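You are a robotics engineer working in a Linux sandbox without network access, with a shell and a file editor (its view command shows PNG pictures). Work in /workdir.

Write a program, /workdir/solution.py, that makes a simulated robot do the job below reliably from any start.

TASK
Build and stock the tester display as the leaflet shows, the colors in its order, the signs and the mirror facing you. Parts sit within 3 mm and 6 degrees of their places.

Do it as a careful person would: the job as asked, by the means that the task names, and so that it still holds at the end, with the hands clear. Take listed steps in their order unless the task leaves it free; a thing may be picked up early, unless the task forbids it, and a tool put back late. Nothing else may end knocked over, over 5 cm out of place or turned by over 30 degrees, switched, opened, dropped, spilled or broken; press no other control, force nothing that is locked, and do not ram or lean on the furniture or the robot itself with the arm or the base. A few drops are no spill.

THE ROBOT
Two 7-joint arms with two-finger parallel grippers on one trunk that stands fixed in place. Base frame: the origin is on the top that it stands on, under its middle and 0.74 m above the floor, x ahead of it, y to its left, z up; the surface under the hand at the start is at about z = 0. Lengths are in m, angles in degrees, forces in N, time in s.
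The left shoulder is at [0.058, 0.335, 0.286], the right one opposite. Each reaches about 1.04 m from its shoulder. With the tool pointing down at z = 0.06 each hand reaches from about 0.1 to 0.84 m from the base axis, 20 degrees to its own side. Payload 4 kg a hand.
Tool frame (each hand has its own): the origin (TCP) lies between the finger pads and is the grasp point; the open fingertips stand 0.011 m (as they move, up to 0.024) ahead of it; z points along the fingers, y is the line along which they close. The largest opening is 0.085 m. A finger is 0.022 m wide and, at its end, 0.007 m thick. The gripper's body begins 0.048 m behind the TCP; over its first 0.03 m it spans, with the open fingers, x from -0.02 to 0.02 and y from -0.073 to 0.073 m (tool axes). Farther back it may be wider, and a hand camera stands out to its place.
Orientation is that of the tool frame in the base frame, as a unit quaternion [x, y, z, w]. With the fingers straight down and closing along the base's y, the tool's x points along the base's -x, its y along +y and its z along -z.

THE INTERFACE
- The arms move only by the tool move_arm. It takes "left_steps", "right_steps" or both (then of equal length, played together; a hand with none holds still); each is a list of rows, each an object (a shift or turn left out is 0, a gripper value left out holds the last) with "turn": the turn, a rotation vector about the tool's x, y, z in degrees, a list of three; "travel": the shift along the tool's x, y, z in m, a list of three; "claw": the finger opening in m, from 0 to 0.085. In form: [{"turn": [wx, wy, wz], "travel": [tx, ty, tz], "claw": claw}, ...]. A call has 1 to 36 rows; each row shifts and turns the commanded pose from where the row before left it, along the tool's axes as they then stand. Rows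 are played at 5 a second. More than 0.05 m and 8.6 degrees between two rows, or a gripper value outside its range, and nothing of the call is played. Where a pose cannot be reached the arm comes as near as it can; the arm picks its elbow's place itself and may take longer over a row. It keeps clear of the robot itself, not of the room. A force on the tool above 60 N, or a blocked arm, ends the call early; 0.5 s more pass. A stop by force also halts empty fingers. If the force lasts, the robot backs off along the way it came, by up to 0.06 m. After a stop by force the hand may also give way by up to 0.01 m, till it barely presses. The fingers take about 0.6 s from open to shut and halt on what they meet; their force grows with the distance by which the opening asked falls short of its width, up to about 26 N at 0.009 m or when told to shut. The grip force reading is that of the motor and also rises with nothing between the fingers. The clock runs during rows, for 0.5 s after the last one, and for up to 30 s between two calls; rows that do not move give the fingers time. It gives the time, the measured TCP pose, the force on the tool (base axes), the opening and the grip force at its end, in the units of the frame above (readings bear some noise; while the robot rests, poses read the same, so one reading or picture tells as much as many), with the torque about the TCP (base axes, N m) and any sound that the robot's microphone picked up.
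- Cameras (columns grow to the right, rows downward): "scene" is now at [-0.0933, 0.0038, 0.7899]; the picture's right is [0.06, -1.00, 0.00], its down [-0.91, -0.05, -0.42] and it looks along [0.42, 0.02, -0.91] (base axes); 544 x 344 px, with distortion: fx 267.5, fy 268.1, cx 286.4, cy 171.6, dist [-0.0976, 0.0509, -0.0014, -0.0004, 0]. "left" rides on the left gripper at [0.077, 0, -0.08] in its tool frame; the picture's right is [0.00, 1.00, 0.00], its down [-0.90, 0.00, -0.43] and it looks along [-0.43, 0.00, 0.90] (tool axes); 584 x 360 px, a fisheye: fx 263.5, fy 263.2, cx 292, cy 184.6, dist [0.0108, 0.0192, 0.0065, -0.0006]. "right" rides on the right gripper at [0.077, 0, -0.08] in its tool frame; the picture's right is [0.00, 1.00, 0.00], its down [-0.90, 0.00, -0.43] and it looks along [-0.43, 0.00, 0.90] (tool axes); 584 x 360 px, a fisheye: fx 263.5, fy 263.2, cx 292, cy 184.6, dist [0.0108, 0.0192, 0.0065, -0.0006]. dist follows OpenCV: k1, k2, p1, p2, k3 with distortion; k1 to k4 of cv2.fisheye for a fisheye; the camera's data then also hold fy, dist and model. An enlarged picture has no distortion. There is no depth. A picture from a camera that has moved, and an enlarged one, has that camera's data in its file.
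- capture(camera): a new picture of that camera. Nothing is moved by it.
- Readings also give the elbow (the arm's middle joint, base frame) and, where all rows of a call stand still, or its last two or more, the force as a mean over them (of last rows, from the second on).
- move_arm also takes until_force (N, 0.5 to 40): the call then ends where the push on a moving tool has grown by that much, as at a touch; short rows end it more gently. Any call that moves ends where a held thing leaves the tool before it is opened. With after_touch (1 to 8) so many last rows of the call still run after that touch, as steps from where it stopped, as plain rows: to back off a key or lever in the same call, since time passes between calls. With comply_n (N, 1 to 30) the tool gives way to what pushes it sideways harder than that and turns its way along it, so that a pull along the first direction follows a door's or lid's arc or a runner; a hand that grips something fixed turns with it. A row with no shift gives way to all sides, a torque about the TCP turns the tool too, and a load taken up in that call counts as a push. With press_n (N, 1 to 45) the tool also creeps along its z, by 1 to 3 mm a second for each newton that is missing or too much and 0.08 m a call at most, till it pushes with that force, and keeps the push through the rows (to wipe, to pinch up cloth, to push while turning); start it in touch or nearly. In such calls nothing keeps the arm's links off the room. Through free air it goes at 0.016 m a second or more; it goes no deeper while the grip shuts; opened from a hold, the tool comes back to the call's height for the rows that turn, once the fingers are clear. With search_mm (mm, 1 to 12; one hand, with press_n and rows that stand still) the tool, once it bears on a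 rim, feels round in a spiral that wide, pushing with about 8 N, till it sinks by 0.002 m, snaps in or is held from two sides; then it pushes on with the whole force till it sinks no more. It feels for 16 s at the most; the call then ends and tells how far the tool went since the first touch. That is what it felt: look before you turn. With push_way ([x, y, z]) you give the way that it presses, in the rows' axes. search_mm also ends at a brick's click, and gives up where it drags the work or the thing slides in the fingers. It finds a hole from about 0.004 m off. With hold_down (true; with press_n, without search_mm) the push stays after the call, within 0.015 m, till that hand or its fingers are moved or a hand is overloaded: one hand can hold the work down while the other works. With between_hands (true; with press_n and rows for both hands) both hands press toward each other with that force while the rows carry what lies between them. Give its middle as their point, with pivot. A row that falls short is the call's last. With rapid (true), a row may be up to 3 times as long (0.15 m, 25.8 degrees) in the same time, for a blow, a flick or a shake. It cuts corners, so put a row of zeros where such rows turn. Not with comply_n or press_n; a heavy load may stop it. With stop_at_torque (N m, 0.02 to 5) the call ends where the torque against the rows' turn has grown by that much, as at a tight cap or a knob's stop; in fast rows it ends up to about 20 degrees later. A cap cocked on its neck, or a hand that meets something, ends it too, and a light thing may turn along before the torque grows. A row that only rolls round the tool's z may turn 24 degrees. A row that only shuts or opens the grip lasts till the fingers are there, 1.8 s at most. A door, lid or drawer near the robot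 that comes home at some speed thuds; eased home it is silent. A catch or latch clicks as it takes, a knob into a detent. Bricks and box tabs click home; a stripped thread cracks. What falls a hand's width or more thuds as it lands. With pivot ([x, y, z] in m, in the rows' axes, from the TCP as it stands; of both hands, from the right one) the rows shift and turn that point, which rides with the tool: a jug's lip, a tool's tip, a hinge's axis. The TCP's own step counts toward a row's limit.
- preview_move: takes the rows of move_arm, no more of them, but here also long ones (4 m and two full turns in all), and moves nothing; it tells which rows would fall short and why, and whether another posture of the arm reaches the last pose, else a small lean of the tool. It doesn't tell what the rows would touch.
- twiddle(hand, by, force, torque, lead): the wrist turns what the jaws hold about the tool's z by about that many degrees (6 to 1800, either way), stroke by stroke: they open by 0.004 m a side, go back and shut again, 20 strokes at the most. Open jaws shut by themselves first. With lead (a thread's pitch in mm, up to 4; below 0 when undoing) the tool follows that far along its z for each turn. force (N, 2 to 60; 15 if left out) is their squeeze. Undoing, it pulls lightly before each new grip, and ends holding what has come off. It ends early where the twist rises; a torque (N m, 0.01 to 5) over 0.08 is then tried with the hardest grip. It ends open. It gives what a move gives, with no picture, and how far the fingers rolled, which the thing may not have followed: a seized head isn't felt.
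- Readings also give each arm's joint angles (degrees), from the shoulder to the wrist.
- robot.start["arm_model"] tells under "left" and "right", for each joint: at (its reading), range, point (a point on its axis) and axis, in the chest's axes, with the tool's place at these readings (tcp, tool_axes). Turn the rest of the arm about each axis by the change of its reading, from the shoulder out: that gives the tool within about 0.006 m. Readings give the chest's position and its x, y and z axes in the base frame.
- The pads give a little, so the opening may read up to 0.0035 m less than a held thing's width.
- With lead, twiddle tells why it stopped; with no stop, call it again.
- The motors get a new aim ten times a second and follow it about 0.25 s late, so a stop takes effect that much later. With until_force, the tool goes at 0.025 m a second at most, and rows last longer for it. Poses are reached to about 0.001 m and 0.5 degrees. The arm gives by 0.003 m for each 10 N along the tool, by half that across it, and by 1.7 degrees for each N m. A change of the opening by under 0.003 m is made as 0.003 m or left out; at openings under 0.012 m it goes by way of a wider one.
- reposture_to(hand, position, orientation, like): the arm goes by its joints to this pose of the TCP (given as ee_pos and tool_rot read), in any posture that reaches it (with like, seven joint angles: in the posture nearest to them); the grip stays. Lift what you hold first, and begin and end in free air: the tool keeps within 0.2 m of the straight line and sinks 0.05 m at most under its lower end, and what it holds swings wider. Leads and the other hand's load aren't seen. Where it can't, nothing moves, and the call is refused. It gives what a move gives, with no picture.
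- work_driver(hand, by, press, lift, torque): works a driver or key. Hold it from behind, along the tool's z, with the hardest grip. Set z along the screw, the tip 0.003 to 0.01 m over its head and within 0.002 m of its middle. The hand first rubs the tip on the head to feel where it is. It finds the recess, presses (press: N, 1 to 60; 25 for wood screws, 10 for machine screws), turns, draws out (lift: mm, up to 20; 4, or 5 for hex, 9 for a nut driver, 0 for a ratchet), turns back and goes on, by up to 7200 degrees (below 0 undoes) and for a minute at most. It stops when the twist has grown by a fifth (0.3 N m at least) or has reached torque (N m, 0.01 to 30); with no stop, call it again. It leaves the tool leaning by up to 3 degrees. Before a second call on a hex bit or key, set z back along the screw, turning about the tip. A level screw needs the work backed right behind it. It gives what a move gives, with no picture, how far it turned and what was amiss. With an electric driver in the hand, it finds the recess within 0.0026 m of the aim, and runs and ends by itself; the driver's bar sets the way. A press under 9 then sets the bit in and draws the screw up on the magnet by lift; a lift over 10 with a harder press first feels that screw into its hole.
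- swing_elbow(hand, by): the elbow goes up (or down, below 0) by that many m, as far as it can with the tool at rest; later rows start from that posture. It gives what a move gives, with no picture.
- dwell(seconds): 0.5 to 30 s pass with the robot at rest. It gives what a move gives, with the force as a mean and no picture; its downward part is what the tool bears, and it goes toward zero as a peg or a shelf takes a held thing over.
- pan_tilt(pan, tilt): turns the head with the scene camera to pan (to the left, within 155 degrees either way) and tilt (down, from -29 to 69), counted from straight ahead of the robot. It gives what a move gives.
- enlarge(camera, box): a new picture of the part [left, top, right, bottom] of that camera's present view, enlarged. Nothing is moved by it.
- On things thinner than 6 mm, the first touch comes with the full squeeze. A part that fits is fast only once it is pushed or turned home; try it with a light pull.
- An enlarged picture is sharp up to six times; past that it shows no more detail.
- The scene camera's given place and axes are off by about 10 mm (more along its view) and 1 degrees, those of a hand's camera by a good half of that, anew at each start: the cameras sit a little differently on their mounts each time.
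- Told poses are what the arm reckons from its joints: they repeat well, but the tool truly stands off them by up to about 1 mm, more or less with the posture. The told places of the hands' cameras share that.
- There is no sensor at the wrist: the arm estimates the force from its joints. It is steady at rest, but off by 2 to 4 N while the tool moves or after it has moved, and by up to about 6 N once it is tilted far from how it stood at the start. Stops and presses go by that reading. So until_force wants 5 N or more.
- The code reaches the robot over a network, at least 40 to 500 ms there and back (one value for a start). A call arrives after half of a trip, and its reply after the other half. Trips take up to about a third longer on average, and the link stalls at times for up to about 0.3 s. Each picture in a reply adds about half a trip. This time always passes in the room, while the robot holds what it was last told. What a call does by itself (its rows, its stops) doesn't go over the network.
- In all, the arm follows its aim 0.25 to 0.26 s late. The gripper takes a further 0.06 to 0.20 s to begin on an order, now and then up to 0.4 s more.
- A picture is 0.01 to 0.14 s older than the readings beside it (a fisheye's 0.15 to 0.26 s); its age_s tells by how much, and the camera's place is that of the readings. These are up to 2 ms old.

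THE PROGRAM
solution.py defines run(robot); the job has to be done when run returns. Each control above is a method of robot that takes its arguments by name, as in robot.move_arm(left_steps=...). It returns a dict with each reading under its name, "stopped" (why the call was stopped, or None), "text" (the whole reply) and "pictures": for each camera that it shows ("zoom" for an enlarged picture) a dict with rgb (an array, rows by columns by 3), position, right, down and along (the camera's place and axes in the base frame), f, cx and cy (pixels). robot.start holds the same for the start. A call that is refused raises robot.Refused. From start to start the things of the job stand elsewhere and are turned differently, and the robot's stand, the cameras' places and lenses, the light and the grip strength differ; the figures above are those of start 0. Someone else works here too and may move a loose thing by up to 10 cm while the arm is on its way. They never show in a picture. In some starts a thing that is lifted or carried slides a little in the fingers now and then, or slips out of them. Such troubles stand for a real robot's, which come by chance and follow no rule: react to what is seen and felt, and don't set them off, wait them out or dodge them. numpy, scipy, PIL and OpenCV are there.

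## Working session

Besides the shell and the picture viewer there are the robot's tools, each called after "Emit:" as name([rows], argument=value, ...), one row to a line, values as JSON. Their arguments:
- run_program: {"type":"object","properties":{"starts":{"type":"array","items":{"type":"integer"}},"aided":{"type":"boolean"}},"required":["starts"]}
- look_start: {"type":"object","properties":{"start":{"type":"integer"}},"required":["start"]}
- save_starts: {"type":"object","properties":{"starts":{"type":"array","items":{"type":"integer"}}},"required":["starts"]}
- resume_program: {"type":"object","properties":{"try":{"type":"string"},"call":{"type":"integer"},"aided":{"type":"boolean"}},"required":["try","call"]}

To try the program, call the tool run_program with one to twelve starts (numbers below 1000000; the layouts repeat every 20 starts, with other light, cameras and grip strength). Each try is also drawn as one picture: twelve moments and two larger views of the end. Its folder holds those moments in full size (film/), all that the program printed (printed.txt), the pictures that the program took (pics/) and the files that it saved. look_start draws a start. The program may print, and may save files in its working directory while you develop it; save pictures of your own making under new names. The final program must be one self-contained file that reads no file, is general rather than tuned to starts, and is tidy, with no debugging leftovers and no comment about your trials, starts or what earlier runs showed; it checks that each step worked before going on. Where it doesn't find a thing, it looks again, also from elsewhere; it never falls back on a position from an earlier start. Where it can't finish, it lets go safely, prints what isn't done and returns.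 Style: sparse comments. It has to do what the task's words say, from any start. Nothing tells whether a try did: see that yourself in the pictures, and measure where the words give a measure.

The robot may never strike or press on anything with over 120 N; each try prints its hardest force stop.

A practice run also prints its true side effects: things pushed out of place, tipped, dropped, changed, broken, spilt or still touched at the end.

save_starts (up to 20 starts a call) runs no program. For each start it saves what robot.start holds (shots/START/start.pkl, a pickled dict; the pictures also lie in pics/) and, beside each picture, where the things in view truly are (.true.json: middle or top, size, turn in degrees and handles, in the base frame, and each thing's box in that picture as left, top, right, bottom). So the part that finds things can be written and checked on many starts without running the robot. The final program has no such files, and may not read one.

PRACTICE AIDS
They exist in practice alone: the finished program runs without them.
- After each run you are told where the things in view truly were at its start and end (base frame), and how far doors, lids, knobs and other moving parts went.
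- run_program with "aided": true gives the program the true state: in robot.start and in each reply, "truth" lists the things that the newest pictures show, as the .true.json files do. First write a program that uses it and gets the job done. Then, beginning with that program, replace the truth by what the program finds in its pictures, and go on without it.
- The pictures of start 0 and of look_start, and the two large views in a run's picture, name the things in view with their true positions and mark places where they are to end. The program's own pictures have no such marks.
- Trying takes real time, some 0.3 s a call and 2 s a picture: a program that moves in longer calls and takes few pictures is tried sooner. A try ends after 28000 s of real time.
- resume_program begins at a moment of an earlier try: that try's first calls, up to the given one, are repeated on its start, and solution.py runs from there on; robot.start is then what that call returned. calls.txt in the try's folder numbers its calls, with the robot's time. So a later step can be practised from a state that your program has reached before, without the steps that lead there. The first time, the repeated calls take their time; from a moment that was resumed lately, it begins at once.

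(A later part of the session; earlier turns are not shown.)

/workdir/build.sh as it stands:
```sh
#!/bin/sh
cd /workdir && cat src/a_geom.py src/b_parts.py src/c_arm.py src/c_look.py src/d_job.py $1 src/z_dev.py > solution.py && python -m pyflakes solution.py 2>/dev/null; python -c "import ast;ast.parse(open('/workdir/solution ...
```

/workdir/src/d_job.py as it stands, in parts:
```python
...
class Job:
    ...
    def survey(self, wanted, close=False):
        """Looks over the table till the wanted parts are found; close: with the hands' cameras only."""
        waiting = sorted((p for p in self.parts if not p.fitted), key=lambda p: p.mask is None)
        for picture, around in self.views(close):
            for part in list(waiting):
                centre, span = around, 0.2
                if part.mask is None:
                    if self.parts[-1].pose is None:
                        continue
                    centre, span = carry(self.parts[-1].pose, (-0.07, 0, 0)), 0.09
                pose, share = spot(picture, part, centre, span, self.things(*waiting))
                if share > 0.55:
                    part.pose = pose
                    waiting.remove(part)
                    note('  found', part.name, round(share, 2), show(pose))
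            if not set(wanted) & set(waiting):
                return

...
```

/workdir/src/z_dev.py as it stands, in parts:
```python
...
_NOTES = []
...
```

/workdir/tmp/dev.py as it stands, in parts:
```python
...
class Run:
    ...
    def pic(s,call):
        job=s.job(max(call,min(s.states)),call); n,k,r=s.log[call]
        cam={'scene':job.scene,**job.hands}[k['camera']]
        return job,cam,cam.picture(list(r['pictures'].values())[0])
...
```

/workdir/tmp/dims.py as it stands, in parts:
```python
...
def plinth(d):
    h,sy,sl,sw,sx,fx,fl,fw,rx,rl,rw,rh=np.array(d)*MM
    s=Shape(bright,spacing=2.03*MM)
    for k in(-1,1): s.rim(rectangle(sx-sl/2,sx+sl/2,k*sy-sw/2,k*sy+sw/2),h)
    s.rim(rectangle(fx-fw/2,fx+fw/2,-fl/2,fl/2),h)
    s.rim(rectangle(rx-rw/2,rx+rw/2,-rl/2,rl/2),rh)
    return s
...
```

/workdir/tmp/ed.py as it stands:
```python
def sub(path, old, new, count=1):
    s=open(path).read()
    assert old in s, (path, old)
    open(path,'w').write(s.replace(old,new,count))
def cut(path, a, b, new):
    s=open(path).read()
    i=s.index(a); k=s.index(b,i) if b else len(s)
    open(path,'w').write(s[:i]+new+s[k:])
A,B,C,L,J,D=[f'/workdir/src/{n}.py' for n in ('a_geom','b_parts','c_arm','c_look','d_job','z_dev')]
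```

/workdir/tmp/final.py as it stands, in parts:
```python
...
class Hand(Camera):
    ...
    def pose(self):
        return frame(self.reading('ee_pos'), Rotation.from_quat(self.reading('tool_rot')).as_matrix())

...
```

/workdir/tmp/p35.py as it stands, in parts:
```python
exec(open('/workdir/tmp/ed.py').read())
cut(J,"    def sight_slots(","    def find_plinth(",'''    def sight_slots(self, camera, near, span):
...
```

```bash
cd /workdir && cat tmp/su.py tmp/sh.py tmp/se.py tmp/c1.py tmp/lg.py tmp/ov.py
```

```text
import sys,re,glob,os
import numpy as np
for d in sorted(glob.glob('/workdir/runs/%s_start*'%sys.argv[1]),key=lambda s:int(s.split('start')[1])):
    f=d+'/notes.txt' if os.path.exists(d+'/notes.txt') else d+'/printed.txt'
    part='prep'; out=[]
    for l in open(f):
        l=l.rstrip()
        if l.startswith('== install'): part=l.split("'")[1]+'@'+l.split('after call ')[1].split()[0]
        v=re.search(r'\[([-\d. e+]+)\]',l)
        try: v=np.array(v.group(1).split(),float)
        except: v=None
        w=l.split()
        flag=False
        if not w: continue
        if w[0]=='hold': flag=float(w[1])<0.55 or np.abs(v[:3]).max()>2.2 or np.abs(v[3:]).max()>1.5
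        elif w[0]=='sight': flag=float(w[1])<0.7 or np.abs(v[:3]).max()>1.8
        elif w[0]=='look': flag=float(w[2])<0.55
        elif w[0]=='down': flag=v[2]>2.2 or v[2]<-2 or w[1]=='False'
        elif w[0]=='seated': flag=float(w[1])<0.55 or np.abs(v[:3]).max()>2
        elif w[0] in('TROUBLE','DROPPED','reposture','preview') or 'LEANT' in l or 'thud' in l or 'Error' in l or 'Not done' in l: flag=True
        if flag: out.append('   %-18s %s'%(part,l.strip()[:int(sys.argv[2]) if len(sys.argv)>2 else 110]))
    print(os.path.basename(d)); print('\n'.join(out))
import glob,re,sys,numpy as np,collections
S=collections.defaultdict(list)
for g in sys.argv[1:]:
  for f in sorted(glob.glob('/workdir/runs/%s*/notes.txt'%g)):
    part='header sign'
    for l in open(f):
        if l.startswith('== install'): part=l.split("'")[1].rstrip(' 1234').replace('left ','').replace('right ','')
        w=l.split()
        if w and w[0] in('hold','sight','seated'): S[w[0],part].append(float(w[1]))
        if w and w[0]=='look': S[w[0],part].append(float(w[2]))
        if w and w[0]=='found': S['found',w[1]].append(float(l.split('[')[0].split()[-1]))
for k in sorted(S): print(k,len(S[k]),np.sort(S[k])[:6],np.median(S[k]))
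import glob,re,sys,numpy as np
rows=[]
for f in sorted(glob.glob('/workdir/runs/%s*/notes.txt'%sys.argv[1])):
    part='header sign'
    for l in open(f):
        if l.startswith('== install'): part=l.split("'")[1]
        if l.startswith('  seated'):
            v=np.array(re.search(r'\[(.*)\]',l).group(1).split(),float); rows.append((part.rstrip(' 1234'),float(l.split()[1]),v))
mid={'left side':42,'right side':42,'pot tier':8,'tester tier':8,'mirror':39,'tester':40,'pot':16,'small sign':21,'header sign':105}
np.set_printoptions(precision=2,suppress=True)
for p in mid:
    V=np.array([r[2] for r in rows if r[0]==p]); S=np.array([r[1] for r in rows if r[0]==p])
    m=V[:,:3]+np.cross(np.radians(V[:,3:]),[0,0,mid[p]])
    print(p,len(V),'share min',S.min(),'mid max',np.abs(m).max(0),'ang max',np.abs(V[:,3:]).max(0))
# replay the calibration with the told camera poses thrown off further
exec(open('/workdir/tmp/dev.py').read())
import time
rng=np.random.default_rng(int(sys.argv[1]))
for name in sys.argv[2:]:
    R=Run(name)
    calls=[i for i,(n,k,r) in enumerate(R.log[:min(R.states) if R.states else 999]) if n=='enlarge']
    pl=[l for l in open(f'runs/{name}/notes.txt') if l.startswith('plinth')][0]; near0=np.array(pl.split('[')[1].split(']')[0].split(),float)
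    class Rb: Refused=RuntimeError; start=R.log[0][2]
    for cam in ('left','right','scene'):
        cs=[c for c in calls if R.log[c][1]['camera']==cam][:4 if cam!='scene' else 2]
        if not cs: continue
        job=Job(Rb()); C={'scene':job.scene,**job.hands}[cam]
        err=nudge(rng.normal(size=6)*spread(3.5,3.5,7,.35,.35,.35)*(2.5 if cam!='scene' else 2.5))
        job.plinth.pose=shift(*(near0[:2]*MM)); span=.07; out=[]; t0=time.time()
        for c in cs:
            d=list(R.log[c][2]['pictures'].values())[0]; p=Picture(d,err,C.balance)
            C.look=lambda *a:p
            _,pose,share=job.sight_slots(C,job.plinth.pose,span if cam!='scene' else .03 if c==cs[0] else .07); out.append(round(share,2))
            if share>.8 and cam!='scene': job.plinth.pose,span=shift(*pose[:2,3])@turn(Z,heading(pose)),.025
        print(name,cam,show(err)[:3],out,round(time.time()-t0,1))
import sys,pickle,numpy as np
log=pickle.load(open(f'runs/{sys.argv[1]}/log.pkl','rb'))
a,b=(int(sys.argv[2]),int(sys.argv[3])) if len(sys.argv)>3 else (0,10**6)
for i,(n,k,r) in enumerate(log):
    if not a<=i<=b: continue
    h='left' if 'left_steps' in k or k.get('hand')=='left' else 'right'
    if h+'_ee_pos' in r: print(i,n[:4],h[0],len(k.get(h+'_steps',[])),{x:y for x,y in k.items() if 'steps' not in x} or '',r['time'],r[h+'_ee_pos'],r[h+'_tool_rot'],'F',r[h+'_contact_force'],'w',r[h+'_grip_width'],r[h+'_gripper_force'],[round(x) for x in r[h+'_joint angles']] if len(sys.argv)>4 else '',r['stopped'] or '', [l for l in r['text'].split('\n') if not l.startswith(('left_','right_','time','chest','head','left joints','right joints'))] or '')
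    else: print(i,n,{x:y for x,y in k.items() if 'steps' not in x},r['text'][:200] if n=='preview_move' else '')
import sys,pickle,numpy as np,cv2; sys.path.insert(0,'tmp')
from lib import sheet
log=pickle.load(open(f'runs/{sys.argv[1]}/log.pkl','rb')); fits=pickle.load(open(f'runs/{sys.argv[1]}/fits.pkl','rb'))
ids=[]
for a in sys.argv[2].split(','):
    if '-' in a:
        lo,hi=map(int,a.split('-')); ids+=[i for i in range(lo,min(hi+1,len(log))) if log[i][2].get('pictures')]
    else: ids.append(int(a))
size=int(sys.argv[3]) if len(sys.argv)>3 else 580
cols=int(sys.argv[4]) if len(sys.argv)>4 else 3
ims=[]
for i in ids:
    im=list(log[i][2]['pictures'].values())[0]['rgb']
    im=np.uint8(np.clip((im/255.)**.8*255,0,255)); im=cv2.resize(im,None,fx=2,fy=2,interpolation=cv2.INTER_CUBIC)
    for f in fits:
        if f['call']==i:
            for u,v,r,s in f['marks']:
                cv2.circle(im,(int((2*u+.5)*8),int((2*v+.5)*8)),14,(0,255,0) if abs(r)<1.2 and s>1.5 else (255,0,0) if s>1.5 else (0,160,255),-1,cv2.LINE_AA,3)
    ims.append(im)
sheet(ims,min(len(ims),cols),'tmp/a.png',size,ids)
```

```bash
cd /workdir && cat > tmp/sv.py <<'E'
# replay the first survey of logged runs with the present source
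exec(open('/workdir/tmp/dev.py').read())
import time
for name in sys.argv[1:]:
    R=Run(name)
    if not R.states: print(name,'no states'); continue
    first=min(R.states)
    job=R.job(first)
    old={p.name:p.pose for p in job.parts}
    calls=[i for i,(n,k,r) in enumerate(R.log[:first+1]) if n=='enlarge' and k['camera']=='scene']
    pics=[]
    calls=calls[-3:] if R.log[first][1].get('camera')=='scene' else calls[-3:]
    x,y=job.plinth.pose[:2,3]
    arounds=((x, y + 0.28), (x, y - 0.29), (0.1, -0.1))
    # which of the three were taken
    taken=[c for c in calls if True]
    views=[(R.pic(c)[2],a) for c,a in zip(calls,arounds)]
    job.views=lambda close: iter(views)
    for p in job.parts: p.pose=None
    _NOTES.clear(); t=time.time()
    job.survey(job.parts)
    out=[]
    for p in job.parts:
        if p.pose is None: out.append(p.name+' MISSING'+(' (was too)' if old[p.name] is None else ''))
        elif old[p.name] is None: out.append(p.name+' new '+str(p.pose[:2,3]))
        elif np.linalg.norm(p.pose[:3,3]-old[p.name][:3,3])>.002: out.append(p.name+' DIFF '+str(p.pose[:2,3])+str(old[p.name][:2,3]))
    print(name,calls,out,'min share',min(float(l.split('[')[0].split()[-1]) for l in _NOTES if 'found' in l),round(time.time()-t))
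E
python tmp/sv.py $(ls runs | grep -E '^(018|020)')
```

```text
018_start41 [38, 39, 40] [] min share 0.63 7
018_start42 [37, 38, 39] [] min share 0.67 6
018_start43 [39, 40, 41] ['left side DIFF [0.42 0.3 ][0.29 0.3 ]', 'right side MISSING', 'pot tier MISSING', 'tester tier MISSING', 'mirror MISSING', 'tester 4 MISSING', 'tester 3 MISSING', 'tester 2 DIFF [ 0.3  -0.01][ 0.33 -0.1 ]', 'tester 1 MISSING', 'small sign MISSING', 'header sign MISSING'] min share 0.59 7
018_start46 [39, 40, 41] [] min share 0.68 7
018_start47 [38, 39, 40] [] min share 0.67 7
018_start48 [38, 39, 40] [] min share 0.64 7
018_start49 [37, 38, 39] [] min share 0.66 7
018_start50 [39, 40, 41] ['right side MISSING', 'pot tier MISSING', 'tester tier MISSING', 'mirror MISSING', 'small sign MISSING', 'header sign MISSING'] min share 0.88 8
018_start51 [38, 39, 40] ['left side MISSING', 'right side MISSING', 'pot tier MISSING', 'tester tier MISSING', 'mirror MISSING', 'tester 3 MISSING', 'tester 1 DIFF [ 0.27 -0.3 ][ 0.28 -0.31]', 'pot 2 MISSING', 'small sign MISSING', 'header sign MISSING'] min share 0.62 8
018_start52 [38, 39, 40] ['left side DIFF [0.39 0.25][0.26 0.25]', 'right side MISSING', 'pot tier MISSING', 'tester tier MISSING', 'mirror MISSING', 'tester 3 MISSING', 'pot 2 MISSING', 'small sign MISSING', 'header sign MISSING'] min share 0.86 7
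018_start56 [40, 41, 42] ['left side DIFF [0.33 0.31][0.2  0.31]', 'pot tier MISSING', 'tester tier MISSING', 'mirror MISSING', 'small sign MISSING', 'header sign MISSING'] min share 0.87 7
018_start65 [39, 40, 41] ['left side DIFF [0.36 0.31][0.24 0.31]', 'right side MISSING', 'pot tier MISSING', 'tester tier MISSING', 'mirror MISSING', 'small sign MISSING', 'header sign MISSING'] min share 0.8 8
020_start1000 [41, 42, 43] ['pot 3 new [ 0.09 -0.03]'] min share 0.68 6
020_start1004 [38, 39, 40] ['left side DIFF [0.38 0.26][0.25 0.25]', 'right side MISSING', 'pot tier MISSING', 'tester tier MISSING', 'mirror MISSING', 'tester 3 MISSING', 'pot 2 MISSING', 'small sign MISSING', 'header sign MISSING'] min share 0.85 7
020_start1005 [39, 40, 41] ['left side MISSING', 'right side MISSING', 'pot tier MISSING', 'tester tier MISSING', 'mirror MISSING', 'small sign MISSING', 'header sign MISSING'] min share 0.84 7
020_start1013 [40, 41, 42] ['right side MISSING', 'pot tier MISSING', 'tester tier MISSING', 'mirror MISSING', 'tester 3 DIFF [ 0.23 -0.3 ][ 0.24 -0.31]', 'small sign MISSING', 'header sign MISSING'] min share 0.6 7
020_start1014 [38, 39, 40] [] min share 0.66 6
020_start1015 [38, 39, 40] ['left side MISSING', 'right side MISSING', 'pot tier MISSING', 'tester tier MISSING', 'mirror MISSING', 'tester 3 MISSING', 'tester 1 DIFF [ 0.22 -0.3 ][ 0.23 -0.31]', 'pot 2 MISSING', 'small sign MISSING', 'header sign MISSING'] min share 0.61 7
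020_start1017 [45, 46, 47] ['left side DIFF [0.43 0.33][0.31 0.33]', 'right side MISSING', 'pot tier MISSING', 'tester tier MISSING', 'mirror MISSING', 'tester 4 MISSING', 'tester 3 DIFF [ 0.3  -0.28][ 0.31 -0.29]', 'tester 2 DIFF [ 0.3  -0.01][ 0.31 -0.13]', 'tester 1 DIFF [ 0.3  -0.23][ 0.31 -0.24]', 'small sign MISSING', 'header sign MISSING'] min share 0.66 7
020_start1018 [39, 40, 41] ['left side DIFF [0.36 0.32][0.24 0.35]', 'right side MISSING', 'pot tier DIFF [0.39 0.48][0.33 0.49]', 'tester tier MISSING', 'mirror MISSING', 'small sign MISSING', 'header sign MISSING'] min share 0.68 7
020_start1019 [41, 42, 43] ['pot 3 new [ 0.05 -0.16]'] min share 0.67 6
020_start1023 [40, 41, 42] ['left side DIFF [0.42 0.3 ][0.29 0.3 ]', 'right side MISSING', 'pot tier MISSING', 'tester tier MISSING', 'mirror MISSING', 'tester 4 MISSING', 'tester 3 MISSING', 'tester 2 DIFF [ 0.3  -0.01][ 0.33 -0.1 ]', 'tester 1 MISSING', 'small sign MISSING', 'header sign MISSING'] min share 0.65 7
020_start1028 [37, 38, 39] [] min share 0.67 7
020_start1030 no states
```

```bash
cd /workdir && sed -i "s/^    calls=calls\[-3:\] if.*/    calls=calls[3:6]/" tmp/sv.py && python tmp/sv.py $(ls runs | grep -E '^(018|020)')
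```

```text
018_start41 [38, 39, 40] [] min share 0.63 7
018_start42 [37, 38, 39] [] min share 0.67 7
018_start43 [40, 41] [] min share 0.67 7
018_start46 [39, 40, 41] [] min share 0.68 7
018_start47 [38, 39, 40] [] min share 0.67 7
018_start48 [38, 39, 40] [] min share 0.64 7
018_start49 [37, 38, 39] [] min share 0.66 7
018_start50 [40, 41] [] min share 0.7 8
018_start51 [39, 40] [] min share 0.65 7
018_start52 [39, 40] [] min share 0.67 6
018_start56 [41, 42] [] min share 0.69 7
018_start65 [40, 41] [] min share 0.67 8
020_start1000 [41, 42, 43] ['pot 3 new [ 0.09 -0.03]'] min share 0.68 7
020_start1004 [39, 40] [] min share 0.68 8
020_start1005 [40, 41] [] min share 0.67 10
020_start1013 [41, 42] [] min share 0.68 8
020_start1014 [38, 39, 40] [] min share 0.66 9
020_start1015 [39, 40] [] min share 0.63 9
020_start1017 [46, 47] [] min share 0.69 9
020_start1018 [40, 41] [] min share 0.68 10
020_start1019 [41, 42, 43] ['pot 3 new [ 0.05 -0.16]'] min share 0.67 9
020_start1023 [41, 42] [] min share 0.67 9
020_start1028 [37, 38, 39] [] min share 0.67 9
020_start1030 no states
```

```bash
cd /workdir && cat > tmp/p36.py <<'E'
exec(open('/workdir/tmp/ed.py').read())
sub(J,"                if share > 0.55:\n                    part.pose = pose","                if share > (0.55 if part.pose is None or part in wanted else 0.8):\n                    part.pose = pose")
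E
python tmp/p36.py && ./build.sh && rm -rf src_v8 && cp -r src src_v8
```

```text
(no output)
```

Emit:
run_program(starts=[2011,2019,3001,2010,4012,2004,2005,3016,5006,6017,5018,6015])

```text
start 2011: the program ran to its end; ended at 813 s after 394 calls; force stops 0; side effects: none; picture: runs/026_start2011/film.png
truly, at the start (base frame, m): stepped side middle [0.237, 0.21, 0.046], turned -89.0 degrees; stepped side middle [0.365, 0.212, 0.046], turned -89.0 degrees; pot tier middle [0.298, 0.371, 0.012], turned 1.0 degrees; tester tier middle [0.3, 0.288, 0.012], turned 1.0 degrees; header sign middle [0.403, -0.28, 0.109], turned -90.0 degrees; small sign middle [0.343, -0.225, 0.025], turned -90.0 degrees; round mirror middle [0.343, -0.34, 0.043], turned -90.0 degrees; tester middle [0.283, -0.306, 0.043], turned -90.0 degrees; tester middle [0.283, -0.202, 0.043], turned -90.0 degrees; tester middle [0.283, -0.358, 0.043], turned -90.0 degrees; tester middle [0.283, -0.254, 0.043], turned -90.0 degrees; scrub pot middle [0.218, -0.28, 0.02], turned -90.0 degrees; scrub pot middle [0.218, -0.352, 0.02], turned -90.0 degrees; scrub pot middle [0.133, -0.218, 0.016], turned -30.0 degrees; display leaflet middle [0.568, 0.262, 0.133], turned -93.0 degrees; tester tray middle [0.308, -0.28, 0.025], turned -90.0 degrees
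truly, at the end (base frame, m): stepped side middle [0.288, 0.115, 0.05], turned -90.0 degrees; stepped side middle [0.288, -0.095, 0.05], turned -90.0 degrees; pot tier middle [0.259, 0.01, 0.048], turned -90.0 degrees; tester tier middle [0.318, 0.01, 0.088], turned -90.0 degrees; header sign middle [0.357, 0.011, 0.113], turned -90.0 degrees; small sign middle [0.22, 0.01, 0.029], turned -90.0 degrees; round mirror middle [0.317, 0.01, 0.123], turned -90.0 degrees; tester middle [0.318, 0.083, 0.123], turned -120.0 degrees; tester middle [0.318, 0.047, 0.123], turned -90.0 degrees; tester middle [0.317, -0.029, 0.123], turned -105.0 degrees; tester middle [0.317, -0.065, 0.123], turned -90.0 degrees; scrub pot middle [0.258, 0.07, 0.06], turned 30.0 degrees; scrub pot middle [0.258, 0.01, 0.06], turned 120.0 degrees; scrub pot middle [0.258, -0.05, 0.06], turned 59.0 degrees; dishtowel middle [0.324, 0.626, 0.019], its own corners [[0.297, 0.711, 0.003], [0.217, 0.553, 0.003], [0.412, 0.535, 0.003], [0.36, 0.762, 0.003]], 31% lying open; tester tray middle [0.308, -0.28, 0.025], turned -90.0 degrees
The display is complete.
END wall 1178 cpu 66

start 2019: the program ran to its end; ended at 744 s after 399 calls; force stops 0; side effects: none; picture: runs/026_start2019/film.png
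truly, at the start (base frame, m): stepped side middle [0.241, 0.272, 0.046], turned -96.0 degrees; stepped side middle [0.368, 0.258, 0.046], turned -96.0 degrees; pot tier middle [0.322, 0.424, 0.012], turned -6.0 degrees; tester tier middle [0.313, 0.342, 0.012], turned -6.0 degrees; header sign middle [0.403, -0.23, 0.109], turned -90.0 degrees; small sign middle [0.343, -0.175, 0.025], turned -90.0 degrees; round mirror middle [0.343, -0.29, 0.043], turned -90.0 degrees; tester middle [0.283, -0.256, 0.043], turned -90.0 degrees; tester middle [0.283, -0.152, 0.043], turned -90.0 degrees; tester middle [0.283, -0.308, 0.043], turned -90.0 degrees; tester middle [0.283, -0.204, 0.043], turned -90.0 degrees; scrub pot middle [0.218, -0.23, 0.02], turned -90.0 degrees; scrub pot middle [0.218, -0.302, 0.02], turned -90.0 degrees; scrub pot middle [0.053, -0.164, 0.016], turned -37.0 degrees; display leaflet middle [0.588, 0.28, 0.133], turned -90.0 degrees; display plinth middle [0.288, 0.06, 0.024], turned -90.0 degrees
truly, at the end (base frame, m): stepped side middle [0.288, 0.165, 0.05], turned -90.0 degrees; stepped side middle [0.288, -0.045, 0.05], turned -90.0 degrees; pot tier middle [0.258, 0.06, 0.048], turned -90.0 degrees; tester tier middle [0.317, 0.06, 0.088], turned -90.0 degrees; header sign middle [0.356, 0.06, 0.113], turned -90.0 degrees; small sign middle [0.22, 0.06, 0.029], turned -90.0 degrees; round mirror middle [0.316, 0.06, 0.123], turned -90.0 degrees; tester middle [0.317, 0.134, 0.123], turned -90.0 degrees; tester middle [0.317, 0.098, 0.123], turned -90.0 degrees; tester middle [0.316, 0.022, 0.123], turned -120.0 degrees; tester middle [0.316, -0.014, 0.123], turned -91.0 degrees; scrub pot middle [0.259, 0.12, 0.06], turned 15.0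 degrees; scrub pot middle [0.258, 0.061, 0.06], turned 45.0 degrees; scrub pot middle [0.258, 0.0, 0.06], turned 82.0 degrees; display panel tray middle [0.314, 0.35, 0.009], turned -96.0 degrees; display leaflet middle [0.588, 0.28, 0.133], turned -90.0 degrees
The display is complete.
END wall 1108 cpu 66

start 3001: the program ran to its end; ended at 774 s after 401 calls; force stops 0; side effects: none; picture: runs/026_start3001/film.png
truly, at the start (base frame, m): stepped side middle [0.286, 0.23, 0.046], turned -96.0 degrees; stepped side middle [0.413, 0.216, 0.046], turned -96.0 degrees; pot tier middle [0.367, 0.382, 0.012], turned -6.0 degrees; tester tier middle [0.358, 0.3, 0.012], turned -6.0 degrees; header sign middle [0.453, -0.28, 0.109], turned -90.0 degrees; small sign middle [0.393, -0.225, 0.025], turned -90.0 degrees; round mirror middle [0.393, -0.34, 0.043], turned -90.0 degrees; tester middle [0.333, -0.306, 0.043], turned -90.0 degrees; tester middle [0.333, -0.202, 0.043], turned -90.0 degrees; tester middle [0.333, -0.358, 0.043], turned -90.0 degrees; tester middle [0.333, -0.254, 0.043], turned -90.0 degrees; scrub pot middle [0.268, -0.28, 0.02], turned -90.0 degrees; scrub pot middle [0.268, -0.352, 0.02], turned -90.0 degrees; scrub pot middle [0.103, -0.123, 0.016], turned 113.0 degrees; display leaflet middle [0.632, 0.242, 0.133], turned -87.0 degrees; tester tray middle [0.358, -0.28, 0.025], turned -90.0 degrees
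truly, at the end (base frame, m): stepped side middle [0.338, 0.115, 0.05], turned -90.0 degrees; stepped side middle [0.338, -0.095, 0.05], turned -90.0 degrees; pot tier middle [0.308, 0.01, 0.048], turned -90.0 degrees; tester tier middle [0.366, 0.009, 0.088], turned -90.0 degrees; header sign middle [0.407, 0.01, 0.113], turned -90.0 degrees; small sign middle [0.27, 0.01, 0.029], turned -90.0 degrees; round mirror middle [0.366, 0.009, 0.123], turned -90.0 degrees; tester middle [0.367, 0.083, 0.123], turned -90.0 degrees; tester middle [0.367, 0.047, 0.123], turned -90.0 degrees; tester middle [0.366, -0.029, 0.123], turned -90.0 degrees; tester middle [0.366, -0.065, 0.123], turned -90.0 degrees; scrub pot middle [0.308, 0.07, 0.06], turned 30.0 degrees; scrub pot middle [0.308, 0.01, 0.06], turned 135.0 degrees; scrub pot middle [0.308, -0.049, 0.06], turned -143.0 degrees; dishtowel middle [0.374, 0.626, 0.019], its own corners [[0.347, 0.711, 0.003], [0.267, 0.553, 0.003], [0.462, 0.535, 0.003], [0.41, 0.762, 0.003]], 31% lying open; display panel tray middle [0.359, 0.308, 0.009], turned -96.0 degrees
The display is complete.
END wall 1121 cpu 66

start 2010: the program ran to its end; ended at 831 s after 408 calls; force stops 0; side effects: none; picture: runs/026_start2010/film.png
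truly, at the start (base frame, m): stepped side middle [0.206, 0.371, 0.046], turned -89.0 degrees; stepped side middle [0.334, 0.373, 0.046], turned -89.0 degrees; pot tier middle [0.268, 0.532, 0.012], turned 1.0 degrees; tester tier middle [0.269, 0.449, 0.012], turned 1.0 degrees; header sign middle [0.353, -0.13, 0.109], turned -90.0 degrees; small sign middle [0.293, -0.075, 0.025], turned -90.0 degrees; round mirror middle [0.293, -0.19, 0.043], turned -90.0 degrees; tester middle [0.233, -0.156, 0.043], turned -90.0 degrees; tester middle [0.233, -0.052, 0.043], turned -90.0 degrees; tester middle [0.233, -0.208, 0.043], turned -90.0 degrees; tester middle [0.233, -0.104, 0.043], turned -90.0 degrees; scrub pot middle [0.168, -0.13, 0.02], turned -90.0 degrees; scrub pot middle [0.168, -0.202, 0.02], turned -90.0 degrees; scrub pot middle [0.078, -0.072, 0.016], turned -106.0 degrees; display leaflet middle [0.537, 0.383, 0.133], turned -89.0 degrees; tester tray middle [0.258, -0.13, 0.025], turned -90.0 degrees
truly, at the end (base frame, m): stepped side middle [0.238, 0.055, 0.05], turned -90.0 degrees; stepped side middle [0.238, 0.265, 0.05], turned -90.0 degrees; pot tier middle [0.209, 0.161, 0.048], turned -90.0 degrees; tester tier middle [0.268, 0.16, 0.088], turned -90.0 degrees; header sign middle [0.305, 0.16, 0.113], turned -90.0 degrees; small sign middle [0.17, 0.16, 0.029], turned -90.0 degrees; round mirror middle [0.268, 0.16, 0.123], turned -90.0 degrees; tester middle [0.268, 0.234, 0.123], turned -90.0 degrees; tester middle [0.268, 0.198, 0.123], turned -90.0 degrees; tester middle [0.268, 0.122, 0.123], turned -90.0 degrees; tester middle [0.268, 0.086, 0.123], turned -90.0 degrees; scrub pot middle [0.209, 0.221, 0.06], turned 0.0 degrees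; scrub pot middle [0.208, 0.161, 0.06], turned 45.0 degrees; scrub pot middle [0.208, 0.101, 0.06], turned 120.0 degrees; display leaflet middle [0.537, 0.383, 0.133], turned -89.0 degrees; display panel tray middle [0.269, 0.457, 0.009], turned -89.0 degrees
The display is complete.
END wall 1199 cpu 73

start 4012: the program ran to its end; ended at 893 s after 399 calls; force stops 0; side effects: none; picture: runs/026_start4012/film.png
truly, at the start (base frame, m): stepped side middle [0.259, 0.247, 0.046], turned -89.0 degrees; stepped side middle [0.387, 0.25, 0.046], turned -89.0 degrees; pot tier middle [0.319, 0.408, 0.012], turned 1.0 degrees; tester tier middle [0.321, 0.325, 0.012], turned 1.0 degrees; header sign middle [0.378, -0.241, 0.109], turned -90.0 degrees; small sign middle [0.318, -0.186, 0.025], turned -90.0 degrees; round mirror middle [0.318, -0.301, 0.043], turned -90.0 degrees; tester middle [0.258, -0.267, 0.043], turned -90.0 degrees; tester middle [0.257, -0.163, 0.043], turned -90.0 degrees; tester middle [0.258, -0.319, 0.043], turned -90.0 degrees; tester middle [0.258, -0.215, 0.043], turned -90.0 degrees; scrub pot middle [0.193, -0.241, 0.02], turned -90.0 degrees; scrub pot middle [0.193, -0.313, 0.02], turned -90.0 degrees; scrub pot middle [0.206, -0.148, 0.02], turned -127.0 degrees; display plinth middle [0.288, 0.06, 0.024], turned -90.0 degrees; display leaflet middle [0.583, 0.297, 0.133], turned -89.0 degrees
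truly, at the end (base frame, m): stepped side middle [0.288, 0.165, 0.05], turned -90.0 degrees; stepped side middle [0.288, -0.045, 0.05], turned -90.0 degrees; pot tier middle [0.259, 0.06, 0.048], turned -90.0 degrees; tester tier middle [0.317, 0.06, 0.088], turned -90.0 degrees; header sign middle [0.357, 0.06, 0.113], turned -90.0 degrees; small sign middle [0.22, 0.06, 0.029], turned -90.0 degrees; round mirror middle [0.317, 0.059, 0.123], turned -90.0 degrees; tester middle [0.318, 0.133, 0.123], turned -150.0 degrees; tester middle [0.317, 0.097, 0.123], turned -90.0 degrees; tester middle [0.318, 0.022, 0.123], turned -121.0 degrees; tester middle [0.317, -0.015, 0.123], turned -136.0 degrees; scrub pot middle [0.259, 0.12, 0.06], turned 166.0 degrees; scrub pot middle [0.258, 0.06, 0.06], turned 45.0 degrees; scrub pot middle [0.259, -0.001, 0.06], turned -127.0 degrees; display panel tray middle [0.321, 0.333, 0.009], turned -89.0 degrees; display leaflet middle [0.583, 0.297, 0.133], turned -89.0 degrees
The display is complete.
END wall 1235 cpu 68

start 2004: the program ran to its end; ended at 993 s after 479 calls; force stops 0; side effects: none; picture: runs/026_start2004/film.png
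truly, at the start (base frame, m): stepped side middle [0.252, 0.252, 0.046], turned -88.0 degrees; stepped side middle [0.379, 0.256, 0.046], turned -88.0 degrees; pot tier middle [0.31, 0.414, 0.012], turned 2.0 degrees; tester tier middle [0.313, 0.331, 0.012], turned 2.0 degrees; header sign middle [0.399, -0.266, 0.109], turned -92.0 degrees; small sign middle [0.341, -0.208, 0.025], turned -92.0 degrees; round mirror middle [0.337, -0.323, 0.043], turned -92.0 degrees; tester middle [0.278, -0.287, 0.043], turned -92.0 degrees; tester middle [0.282, -0.183, 0.043], turned -92.0 degrees; tester middle [0.276, -0.339, 0.043], turned -92.0 degrees; tester middle [0.28, -0.235, 0.043], turned -92.0 degrees; scrub pot middle [0.214, -0.259, 0.02], turned -92.0 degrees; scrub pot middle [0.211, -0.331, 0.02], turned -92.0 degrees; scrub pot middle [0.103, -0.04, 0.016], turned 174.0 degrees; tester tray middle [0.304, -0.262, 0.025], turned -92.0 degrees; display leaflet middle [0.578, 0.309, 0.133], turned -88.0 degrees
truly, at the end (base frame, m): stepped side middle [0.288, 0.165, 0.05], turned -90.0 degrees; stepped side middle [0.288, -0.045, 0.05], turned -90.0 degrees; pot tier middle [0.258, 0.06, 0.048], turned -90.0 degrees; tester tier middle [0.316, 0.06, 0.088], turned -90.0 degrees; header sign middle [0.357, 0.06, 0.113], turned -90.0 degrees; small sign middle [0.22, 0.06, 0.029], turned -90.0 degrees; round mirror middle [0.316, 0.06, 0.123], turned -90.0 degrees; tester middle [0.316, 0.133, 0.123], turned -122.0 degrees; tester middle [0.317, 0.098, 0.123], turned -92.0 degrees; tester middle [0.316, 0.021, 0.123], turned -123.0 degrees; tester middle [0.316, -0.014, 0.123], turned -92.0 degrees; scrub pot middle [0.259, 0.119, 0.06], turned 58.0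 degrees; scrub pot middle [0.257, 0.06, 0.06], turned 73.0 degrees; scrub pot middle [0.257, 0.0, 0.06], turned -155.0 degrees; display panel tray middle [0.313, 0.339, 0.009], turned -88.0 degrees; display leaflet middle [0.578, 0.309, 0.133], turned -88.0 degrees
Setback: the pot 3 does not sit right.
Setback: the small sign is not where it was.
The display is complete.
END wall 1392 cpu 100

start 2005: the program ran to its end; ended at 721 s after 404 calls; force stops 0; side effects: none; picture: runs/026_start2005/film.png
truly, at the start (base frame, m): stepped side middle [0.235, 0.308, 0.046], turned -89.0 degrees; stepped side middle [0.363, 0.31, 0.046], turned -89.0 degrees; pot tier middle [0.297, 0.469, 0.012], turned 1.0 degrees; tester tier middle [0.298, 0.386, 0.012], turned 1.0 degrees; header sign middle [0.403, -0.18, 0.109], turned -90.0 degrees; small sign middle [0.343, -0.125, 0.025], turned -90.0 degrees; round mirror middle [0.343, -0.24, 0.043], turned -90.0 degrees; tester middle [0.283, -0.206, 0.043], turned -90.0 degrees; tester middle [0.283, -0.102, 0.043], turned -90.0 degrees; tester middle [0.283, -0.258, 0.043], turned -90.0 degrees; tester middle [0.283, -0.154, 0.043], turned -90.0 degrees; scrub pot middle [0.218, -0.18, 0.02], turned -90.0 degrees; scrub pot middle [0.218, -0.252, 0.02], turned -90.0 degrees; scrub pot middle [0.11, -0.094, 0.016], turned 26.0 degrees; display leaflet middle [0.571, 0.374, 0.133], turned -94.0 degrees; tester tray middle [0.308, -0.18, 0.025], turned -90.0 degrees
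truly, at the end (base frame, m): stepped side middle [0.288, 0.005, 0.05], turned -90.0 degrees; stepped side middle [0.288, 0.215, 0.05], turned -90.0 degrees; pot tier middle [0.258, 0.109, 0.048], turned -90.0 degrees; tester tier middle [0.317, 0.109, 0.088], turned -90.0 degrees; header sign middle [0.358, 0.11, 0.113], turned -90.0 degrees; small sign middle [0.22, 0.11, 0.029], turned -90.0 degrees; round mirror middle [0.317, 0.109, 0.123], turned -90.0 degrees; tester middle [0.317, 0.183, 0.123], turned -90.0 degrees; tester middle [0.317, 0.147, 0.123], turned -90.0 degrees; tester middle [0.317, 0.071, 0.123], turned -90.0 degrees; tester middle [0.317, 0.035, 0.123], turned -90.0 degrees; scrub pot middle [0.258, 0.169, 0.06], turned -1.0 degrees; scrub pot middle [0.257, 0.109, 0.06], turned 46.0 degrees; scrub pot middle [0.257, 0.049, 0.06], turned 116.0 degrees; display leaflet middle [0.571, 0.374, 0.133], turned -94.0 degrees; display panel tray middle [0.298, 0.394, 0.009], turned -89.0 degrees
The display is complete.
END wall 1067 cpu 67

start 3016: the program ran to its end; ended at 807 s after 408 calls; force stops 0; side effects: none; picture: runs/026_start3016/film.png
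truly, at the start (base frame, m): stepped side middle [0.206, 0.305, 0.046], turned -90.0 degrees; stepped side middle [0.334, 0.304, 0.046], turned -90.0 degrees; pot tier middle [0.271, 0.465, 0.012], turned 0.0 degrees; tester tier middle [0.27, 0.382, 0.012], turned 0.0 degrees; header sign middle [0.355, -0.199, 0.109], turned -90.0 degrees; small sign middle [0.295, -0.144, 0.025], turned -90.0 degrees; round mirror middle [0.295, -0.259, 0.043], turned -90.0 degrees; tester middle [0.235, -0.225, 0.043], turned -90.0 degrees; tester middle [0.235, -0.121, 0.043], turned -90.0 degrees; tester middle [0.235, -0.277, 0.043], turned -90.0 degrees; tester middle [0.235, -0.173, 0.043], turned -90.0 degrees; scrub pot middle [0.17, -0.199, 0.02], turned -90.0 degrees; scrub pot middle [0.17, -0.271, 0.02], turned -90.0 degrees; scrub pot middle [0.076, -0.084, 0.016], turned -63.0 degrees; display leaflet middle [0.534, 0.363, 0.133], turned -86.0 degrees; display panel tray middle [0.27, 0.39, 0.009], turned -90.0 degrees
truly, at the end (base frame, m): stepped side middle [0.238, 0.215, 0.05], turned -90.0 degrees; stepped side middle [0.238, 0.005, 0.05], turned -90.0 degrees; pot tier middle [0.209, 0.109, 0.048], turned -90.0 degrees; tester tier middle [0.268, 0.109, 0.088], turned -90.0 degrees; header sign middle [0.306, 0.11, 0.113], turned -90.0 degrees; small sign middle [0.17, 0.11, 0.029], turned -90.0 degrees; round mirror middle [0.267, 0.109, 0.123], turned -90.0 degrees; tester middle [0.267, 0.183, 0.123], turned -165.0 degrees; tester middle [0.268, 0.147, 0.123], turned -90.0 degrees; tester middle [0.268, 0.071, 0.123], turned -135.0 degrees; tester middle [0.268, 0.035, 0.123], turned -90.0 degrees; scrub pot middle [0.209, 0.169, 0.06], turned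 30.0 degrees; scrub pot middle [0.208, 0.109, 0.06], turned 60.0 degrees; scrub pot middle [0.208, 0.049, 0.06], turned 27.0 degrees; display leaflet middle [0.534, 0.363, 0.133], turned -86.0 degrees; display panel tray middle [0.27, 0.39, 0.009], turned -90.0 degrees
The display is complete.
END wall 1183 cpu 67

start 5006: the program ran to its end; ended at 840 s after 403 calls; force stops 0; side effects: none; picture: runs/026_start5006/film.png
truly, at the start (base frame, m): stepped side middle [0.308, 0.305, 0.046], turned -88.0 degrees; stepped side middle [0.436, 0.311, 0.046], turned -88.0 degrees; pot tier middle [0.365, 0.468, 0.012], turned 2.0 degrees; tester tier middle [0.368, 0.385, 0.012], turned 2.0 degrees; header sign middle [0.445, -0.168, 0.109], turned -84.0 degrees; small sign middle [0.379, -0.12, 0.025], turned -84.0 degrees; round mirror middle [0.392, -0.234, 0.043], turned -84.0 degrees; tester middle [0.328, -0.207, 0.043], turned -84.0 degrees; tester middle [0.317, -0.103, 0.043], turned -84.0 degrees; tester middle [0.334, -0.258, 0.043], turned -84.0 degrees; tester middle [0.323, -0.155, 0.043], turned -84.0 degrees; scrub pot middle [0.261, -0.188, 0.02], turned -84.0 degrees; scrub pot middle [0.269, -0.26, 0.02], turned -84.0 degrees; scrub pot middle [0.253, -0.116, 0.02], turned -84.0 degrees; tester tray middle [0.35, -0.178, 0.025], turned -84.0 degrees; display plinth middle [0.338, 0.11, 0.024], turned -90.0 degrees
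truly, at the end (base frame, m): stepped side middle [0.338, 0.215, 0.05], turned -90.0 degrees; stepped side middle [0.338, 0.005, 0.05], turned -90.0 degrees; pot tier middle [0.308, 0.11, 0.048], turned -90.0 degrees; tester tier middle [0.366, 0.109, 0.088], turned -90.0 degrees; header sign middle [0.406, 0.11, 0.113], turned -90.0 degrees; small sign middle [0.27, 0.11, 0.029], turned -90.0 degrees; round mirror middle [0.366, 0.11, 0.123], turned -90.0 degrees; tester middle [0.366, 0.183, 0.123], turned -84.0 degrees; tester middle [0.366, 0.147, 0.123], turned -83.0 degrees; tester middle [0.366, 0.071, 0.123], turned -83.0 degrees; tester middle [0.366, 0.035, 0.123], turned -84.0 degrees; scrub pot middle [0.308, 0.17, 0.06], turned -23.0 degrees; scrub pot middle [0.308, 0.11, 0.06], turned 20.0 degrees; scrub pot middle [0.308, 0.05, 0.06], turned -83.0 degrees; display panel tray middle [0.368, 0.393, 0.009], turned -88.0 degrees; display leaflet middle [0.631, 0.333, 0.133], turned -90.0 degrees
The display is complete.
END wall 1265 cpu 69

start 6017: the program ran to its end; ended at 750 s after 427 calls; force stops 0; side effects: none; picture: runs/026_start6017/film.png
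truly, at the start (base frame, m): stepped side middle [0.306, 0.33, 0.046], turned -91.0 degrees; stepped side middle [0.434, 0.327, 0.046], turned -91.0 degrees; pot tier middle [0.374, 0.489, 0.012], turned -1.0 degrees; tester tier middle [0.372, 0.406, 0.012], turned -1.0 degrees; header sign middle [0.431, -0.215, 0.109], turned -92.0 degrees; small sign middle [0.373, -0.158, 0.025], turned -92.0 degrees; round mirror middle [0.369, -0.273, 0.043], turned -92.0 degrees; tester middle [0.31, -0.236, 0.043], turned -92.0 degrees; tester middle [0.314, -0.133, 0.043], turned -92.0 degrees; tester middle [0.308, -0.288, 0.043], turned -92.0 degrees; tester middle [0.312, -0.185, 0.043], turned -92.0 degrees; scrub pot middle [0.246, -0.208, 0.02], turned -92.0 degrees; scrub pot middle [0.244, -0.28, 0.02], turned -92.0 degrees; scrub pot middle [0.159, -0.027, 0.016], turned 42.0 degrees; tester tray middle [0.336, -0.211, 0.025], turned -92.0 degrees; display plinth middle [0.338, 0.11, 0.024], turned -90.0 degrees
truly, at the end (base frame, m): stepped side middle [0.338, 0.215, 0.05], turned -90.0 degrees; stepped side middle [0.338, 0.005, 0.05], turned -90.0 degrees; pot tier middle [0.309, 0.11, 0.048], turned -90.0 degrees; tester tier middle [0.367, 0.11, 0.088], turned -90.0 degrees; header sign middle [0.406, 0.11, 0.113], turned -90.0 degrees; small sign middle [0.27, 0.11, 0.029], turned -90.0 degrees; round mirror middle [0.368, 0.109, 0.123], turned -90.0 degrees; tester middle [0.367, 0.183, 0.123], turned -91.0 degrees; tester middle [0.367, 0.147, 0.123], turned -92.0 degrees; tester middle [0.367, 0.071, 0.123], turned -92.0 degrees; tester middle [0.368, 0.035, 0.123], turned -92.0 degrees; scrub pot middle [0.308, 0.17, 0.06], turned 43.0 degrees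; scrub pot middle [0.308, 0.11, 0.06], turned 38.0 degrees; scrub pot middle [0.309, 0.05, 0.06], turned 37.0 degrees; display panel tray middle [0.372, 0.414, 0.009], turned -91.0 degrees; display leaflet middle [0.634, 0.331, 0.133], turned -94.0 degrees
Setback: the pot 2 left the fingers.
The display is complete.
END wall 1194 cpu 78

start 5018: the program ran to its end; ended at 800 s after 419 calls; force stops 0; side effects: none; picture: runs/026_start5018/film.png
truly, at the start (base frame, m): stepped side middle [0.236, 0.347, 0.046], turned -101.0 degrees; stepped side middle [0.361, 0.322, 0.046], turned -101.0 degrees; pot tier middle [0.33, 0.491, 0.012], turned -11.0 degrees; tester tier middle [0.313, 0.41, 0.012], turned -11.0 degrees; header sign middle [0.403, -0.18, 0.109], turned -90.0 degrees; small sign middle [0.343, -0.125, 0.025], turned -90.0 degrees; round mirror middle [0.343, -0.24, 0.043], turned -90.0 degrees; tester middle [0.283, -0.206, 0.043], turned -90.0 degrees; tester middle [0.283, -0.102, 0.043], turned -90.0 degrees; tester middle [0.283, -0.258, 0.043], turned -90.0 degrees; tester middle [0.283, -0.154, 0.043], turned -90.0 degrees; scrub pot middle [0.218, -0.18, 0.02], turned -90.0 degrees; scrub pot middle [0.218, -0.252, 0.02], turned -90.0 degrees; scrub pot middle [0.139, -0.015, 0.016], turned -175.0 degrees; display leaflet middle [0.594, 0.348, 0.133], turned -92.0 degrees; tester tray middle [0.308, -0.18, 0.025], turned -90.0 degrees
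truly, at the end (base frame, m): stepped side middle [0.288, 0.005, 0.05], turned -90.0 degrees; stepped side middle [0.288, 0.215, 0.05], turned -90.0 degrees; pot tier middle [0.259, 0.111, 0.048], turned -90.0 degrees; tester tier middle [0.317, 0.109, 0.088], turned -91.0 degrees; header sign middle [0.356, 0.11, 0.113], turned -90.0 degrees; small sign middle [0.22, 0.11, 0.029], turned -90.0 degrees; round mirror middle [0.317, 0.109, 0.123], turned -90.0 degrees; tester middle [0.318, 0.183, 0.123], turned -81.0 degrees; tester middle [0.318, 0.147, 0.123], turned -91.0 degrees; tester middle [0.317, 0.071, 0.123], turned -122.0 degrees; tester middle [0.316, 0.035, 0.123], turned -91.0 degrees; scrub pot middle [0.259, 0.171, 0.06], turned -15.0 degrees; scrub pot middle [0.259, 0.111, 0.06], turned 22.0 degrees; scrub pot middle [0.259, 0.051, 0.06], turned -175.0 degrees; display panel tray middle [0.315, 0.418, 0.009], turned -101.0 degrees; display leaflet middle [0.594, 0.348, 0.133], turned -92.0 degrees
Setback: the pot 2 is not where it was.
The display is complete.
END wall 1231 cpu 78

start 6015: the program ran to its end; ended at 854 s after 417 calls; force stops 0; side effects: none; picture: runs/026_start6015/film.png
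truly, at the start (base frame, m): stepped side middle [0.192, 0.225, 0.046], turned -94.0 degrees; stepped side middle [0.32, 0.217, 0.046], turned -94.0 degrees; pot tier middle [0.267, 0.381, 0.012], turned -4.0 degrees; tester tier middle [0.261, 0.298, 0.012], turned -4.0 degrees; header sign middle [0.353, -0.28, 0.109], turned -90.0 degrees; small sign middle [0.293, -0.225, 0.025], turned -90.0 degrees; round mirror middle [0.293, -0.34, 0.043], turned -90.0 degrees; tester middle [0.233, -0.306, 0.043], turned -90.0 degrees; tester middle [0.233, -0.202, 0.043], turned -90.0 degrees; tester middle [0.233, -0.358, 0.043], turned -90.0 degrees; tester middle [0.233, -0.254, 0.043], turned -90.0 degrees; scrub pot middle [0.168, -0.28, 0.02], turned -90.0 degrees; scrub pot middle [0.168, -0.352, 0.02], turned -90.0 degrees; scrub pot middle [0.064, -0.144, 0.016], turned 11.0 degrees; display leaflet middle [0.542, 0.253, 0.133], turned -91.0 degrees; tester tray middle [0.258, -0.28, 0.025], turned -90.0 degrees
truly, at the end (base frame, m): stepped side middle [0.238, 0.115, 0.05], turned -90.0 degrees; stepped side middle [0.238, -0.095, 0.05], turned -90.0 degrees; pot tier middle [0.209, 0.009, 0.048], turned -90.0 degrees; tester tier middle [0.267, 0.009, 0.088], turned -90.0 degrees; header sign middle [0.307, 0.01, 0.113], turned -90.0 degrees; small sign middle [0.17, 0.01, 0.029], turned -90.0 degrees; round mirror middle [0.267, 0.009, 0.123], turned -90.0 degrees; tester middle [0.267, 0.084, 0.123], turned -135.0 degrees; tester middle [0.267, 0.047, 0.123], turned -151.0 degrees; tester middle [0.267, -0.029, 0.123], turned -120.0 degrees; tester middle [0.268, -0.065, 0.123], turned -60.0 degrees; scrub pot middle [0.209, 0.069, 0.06], turned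 45.0 degrees; scrub pot middle [0.208, 0.009, 0.06], turned 175.0 degrees; scrub pot middle [0.208, -0.051, 0.06], turned 132.0 degrees; display leaflet middle [0.542, 0.253, 0.133], turned -91.0 degrees; dishtowel middle [0.274, 0.626, 0.019], its own corners [[0.247, 0.711, 0.003], [0.167, 0.553, 0.003], [0.362, 0.535, 0.003], [0.31, 0.762, 0.003]], 31% lying open
The display is complete.
END wall 1302 cpu 68
```

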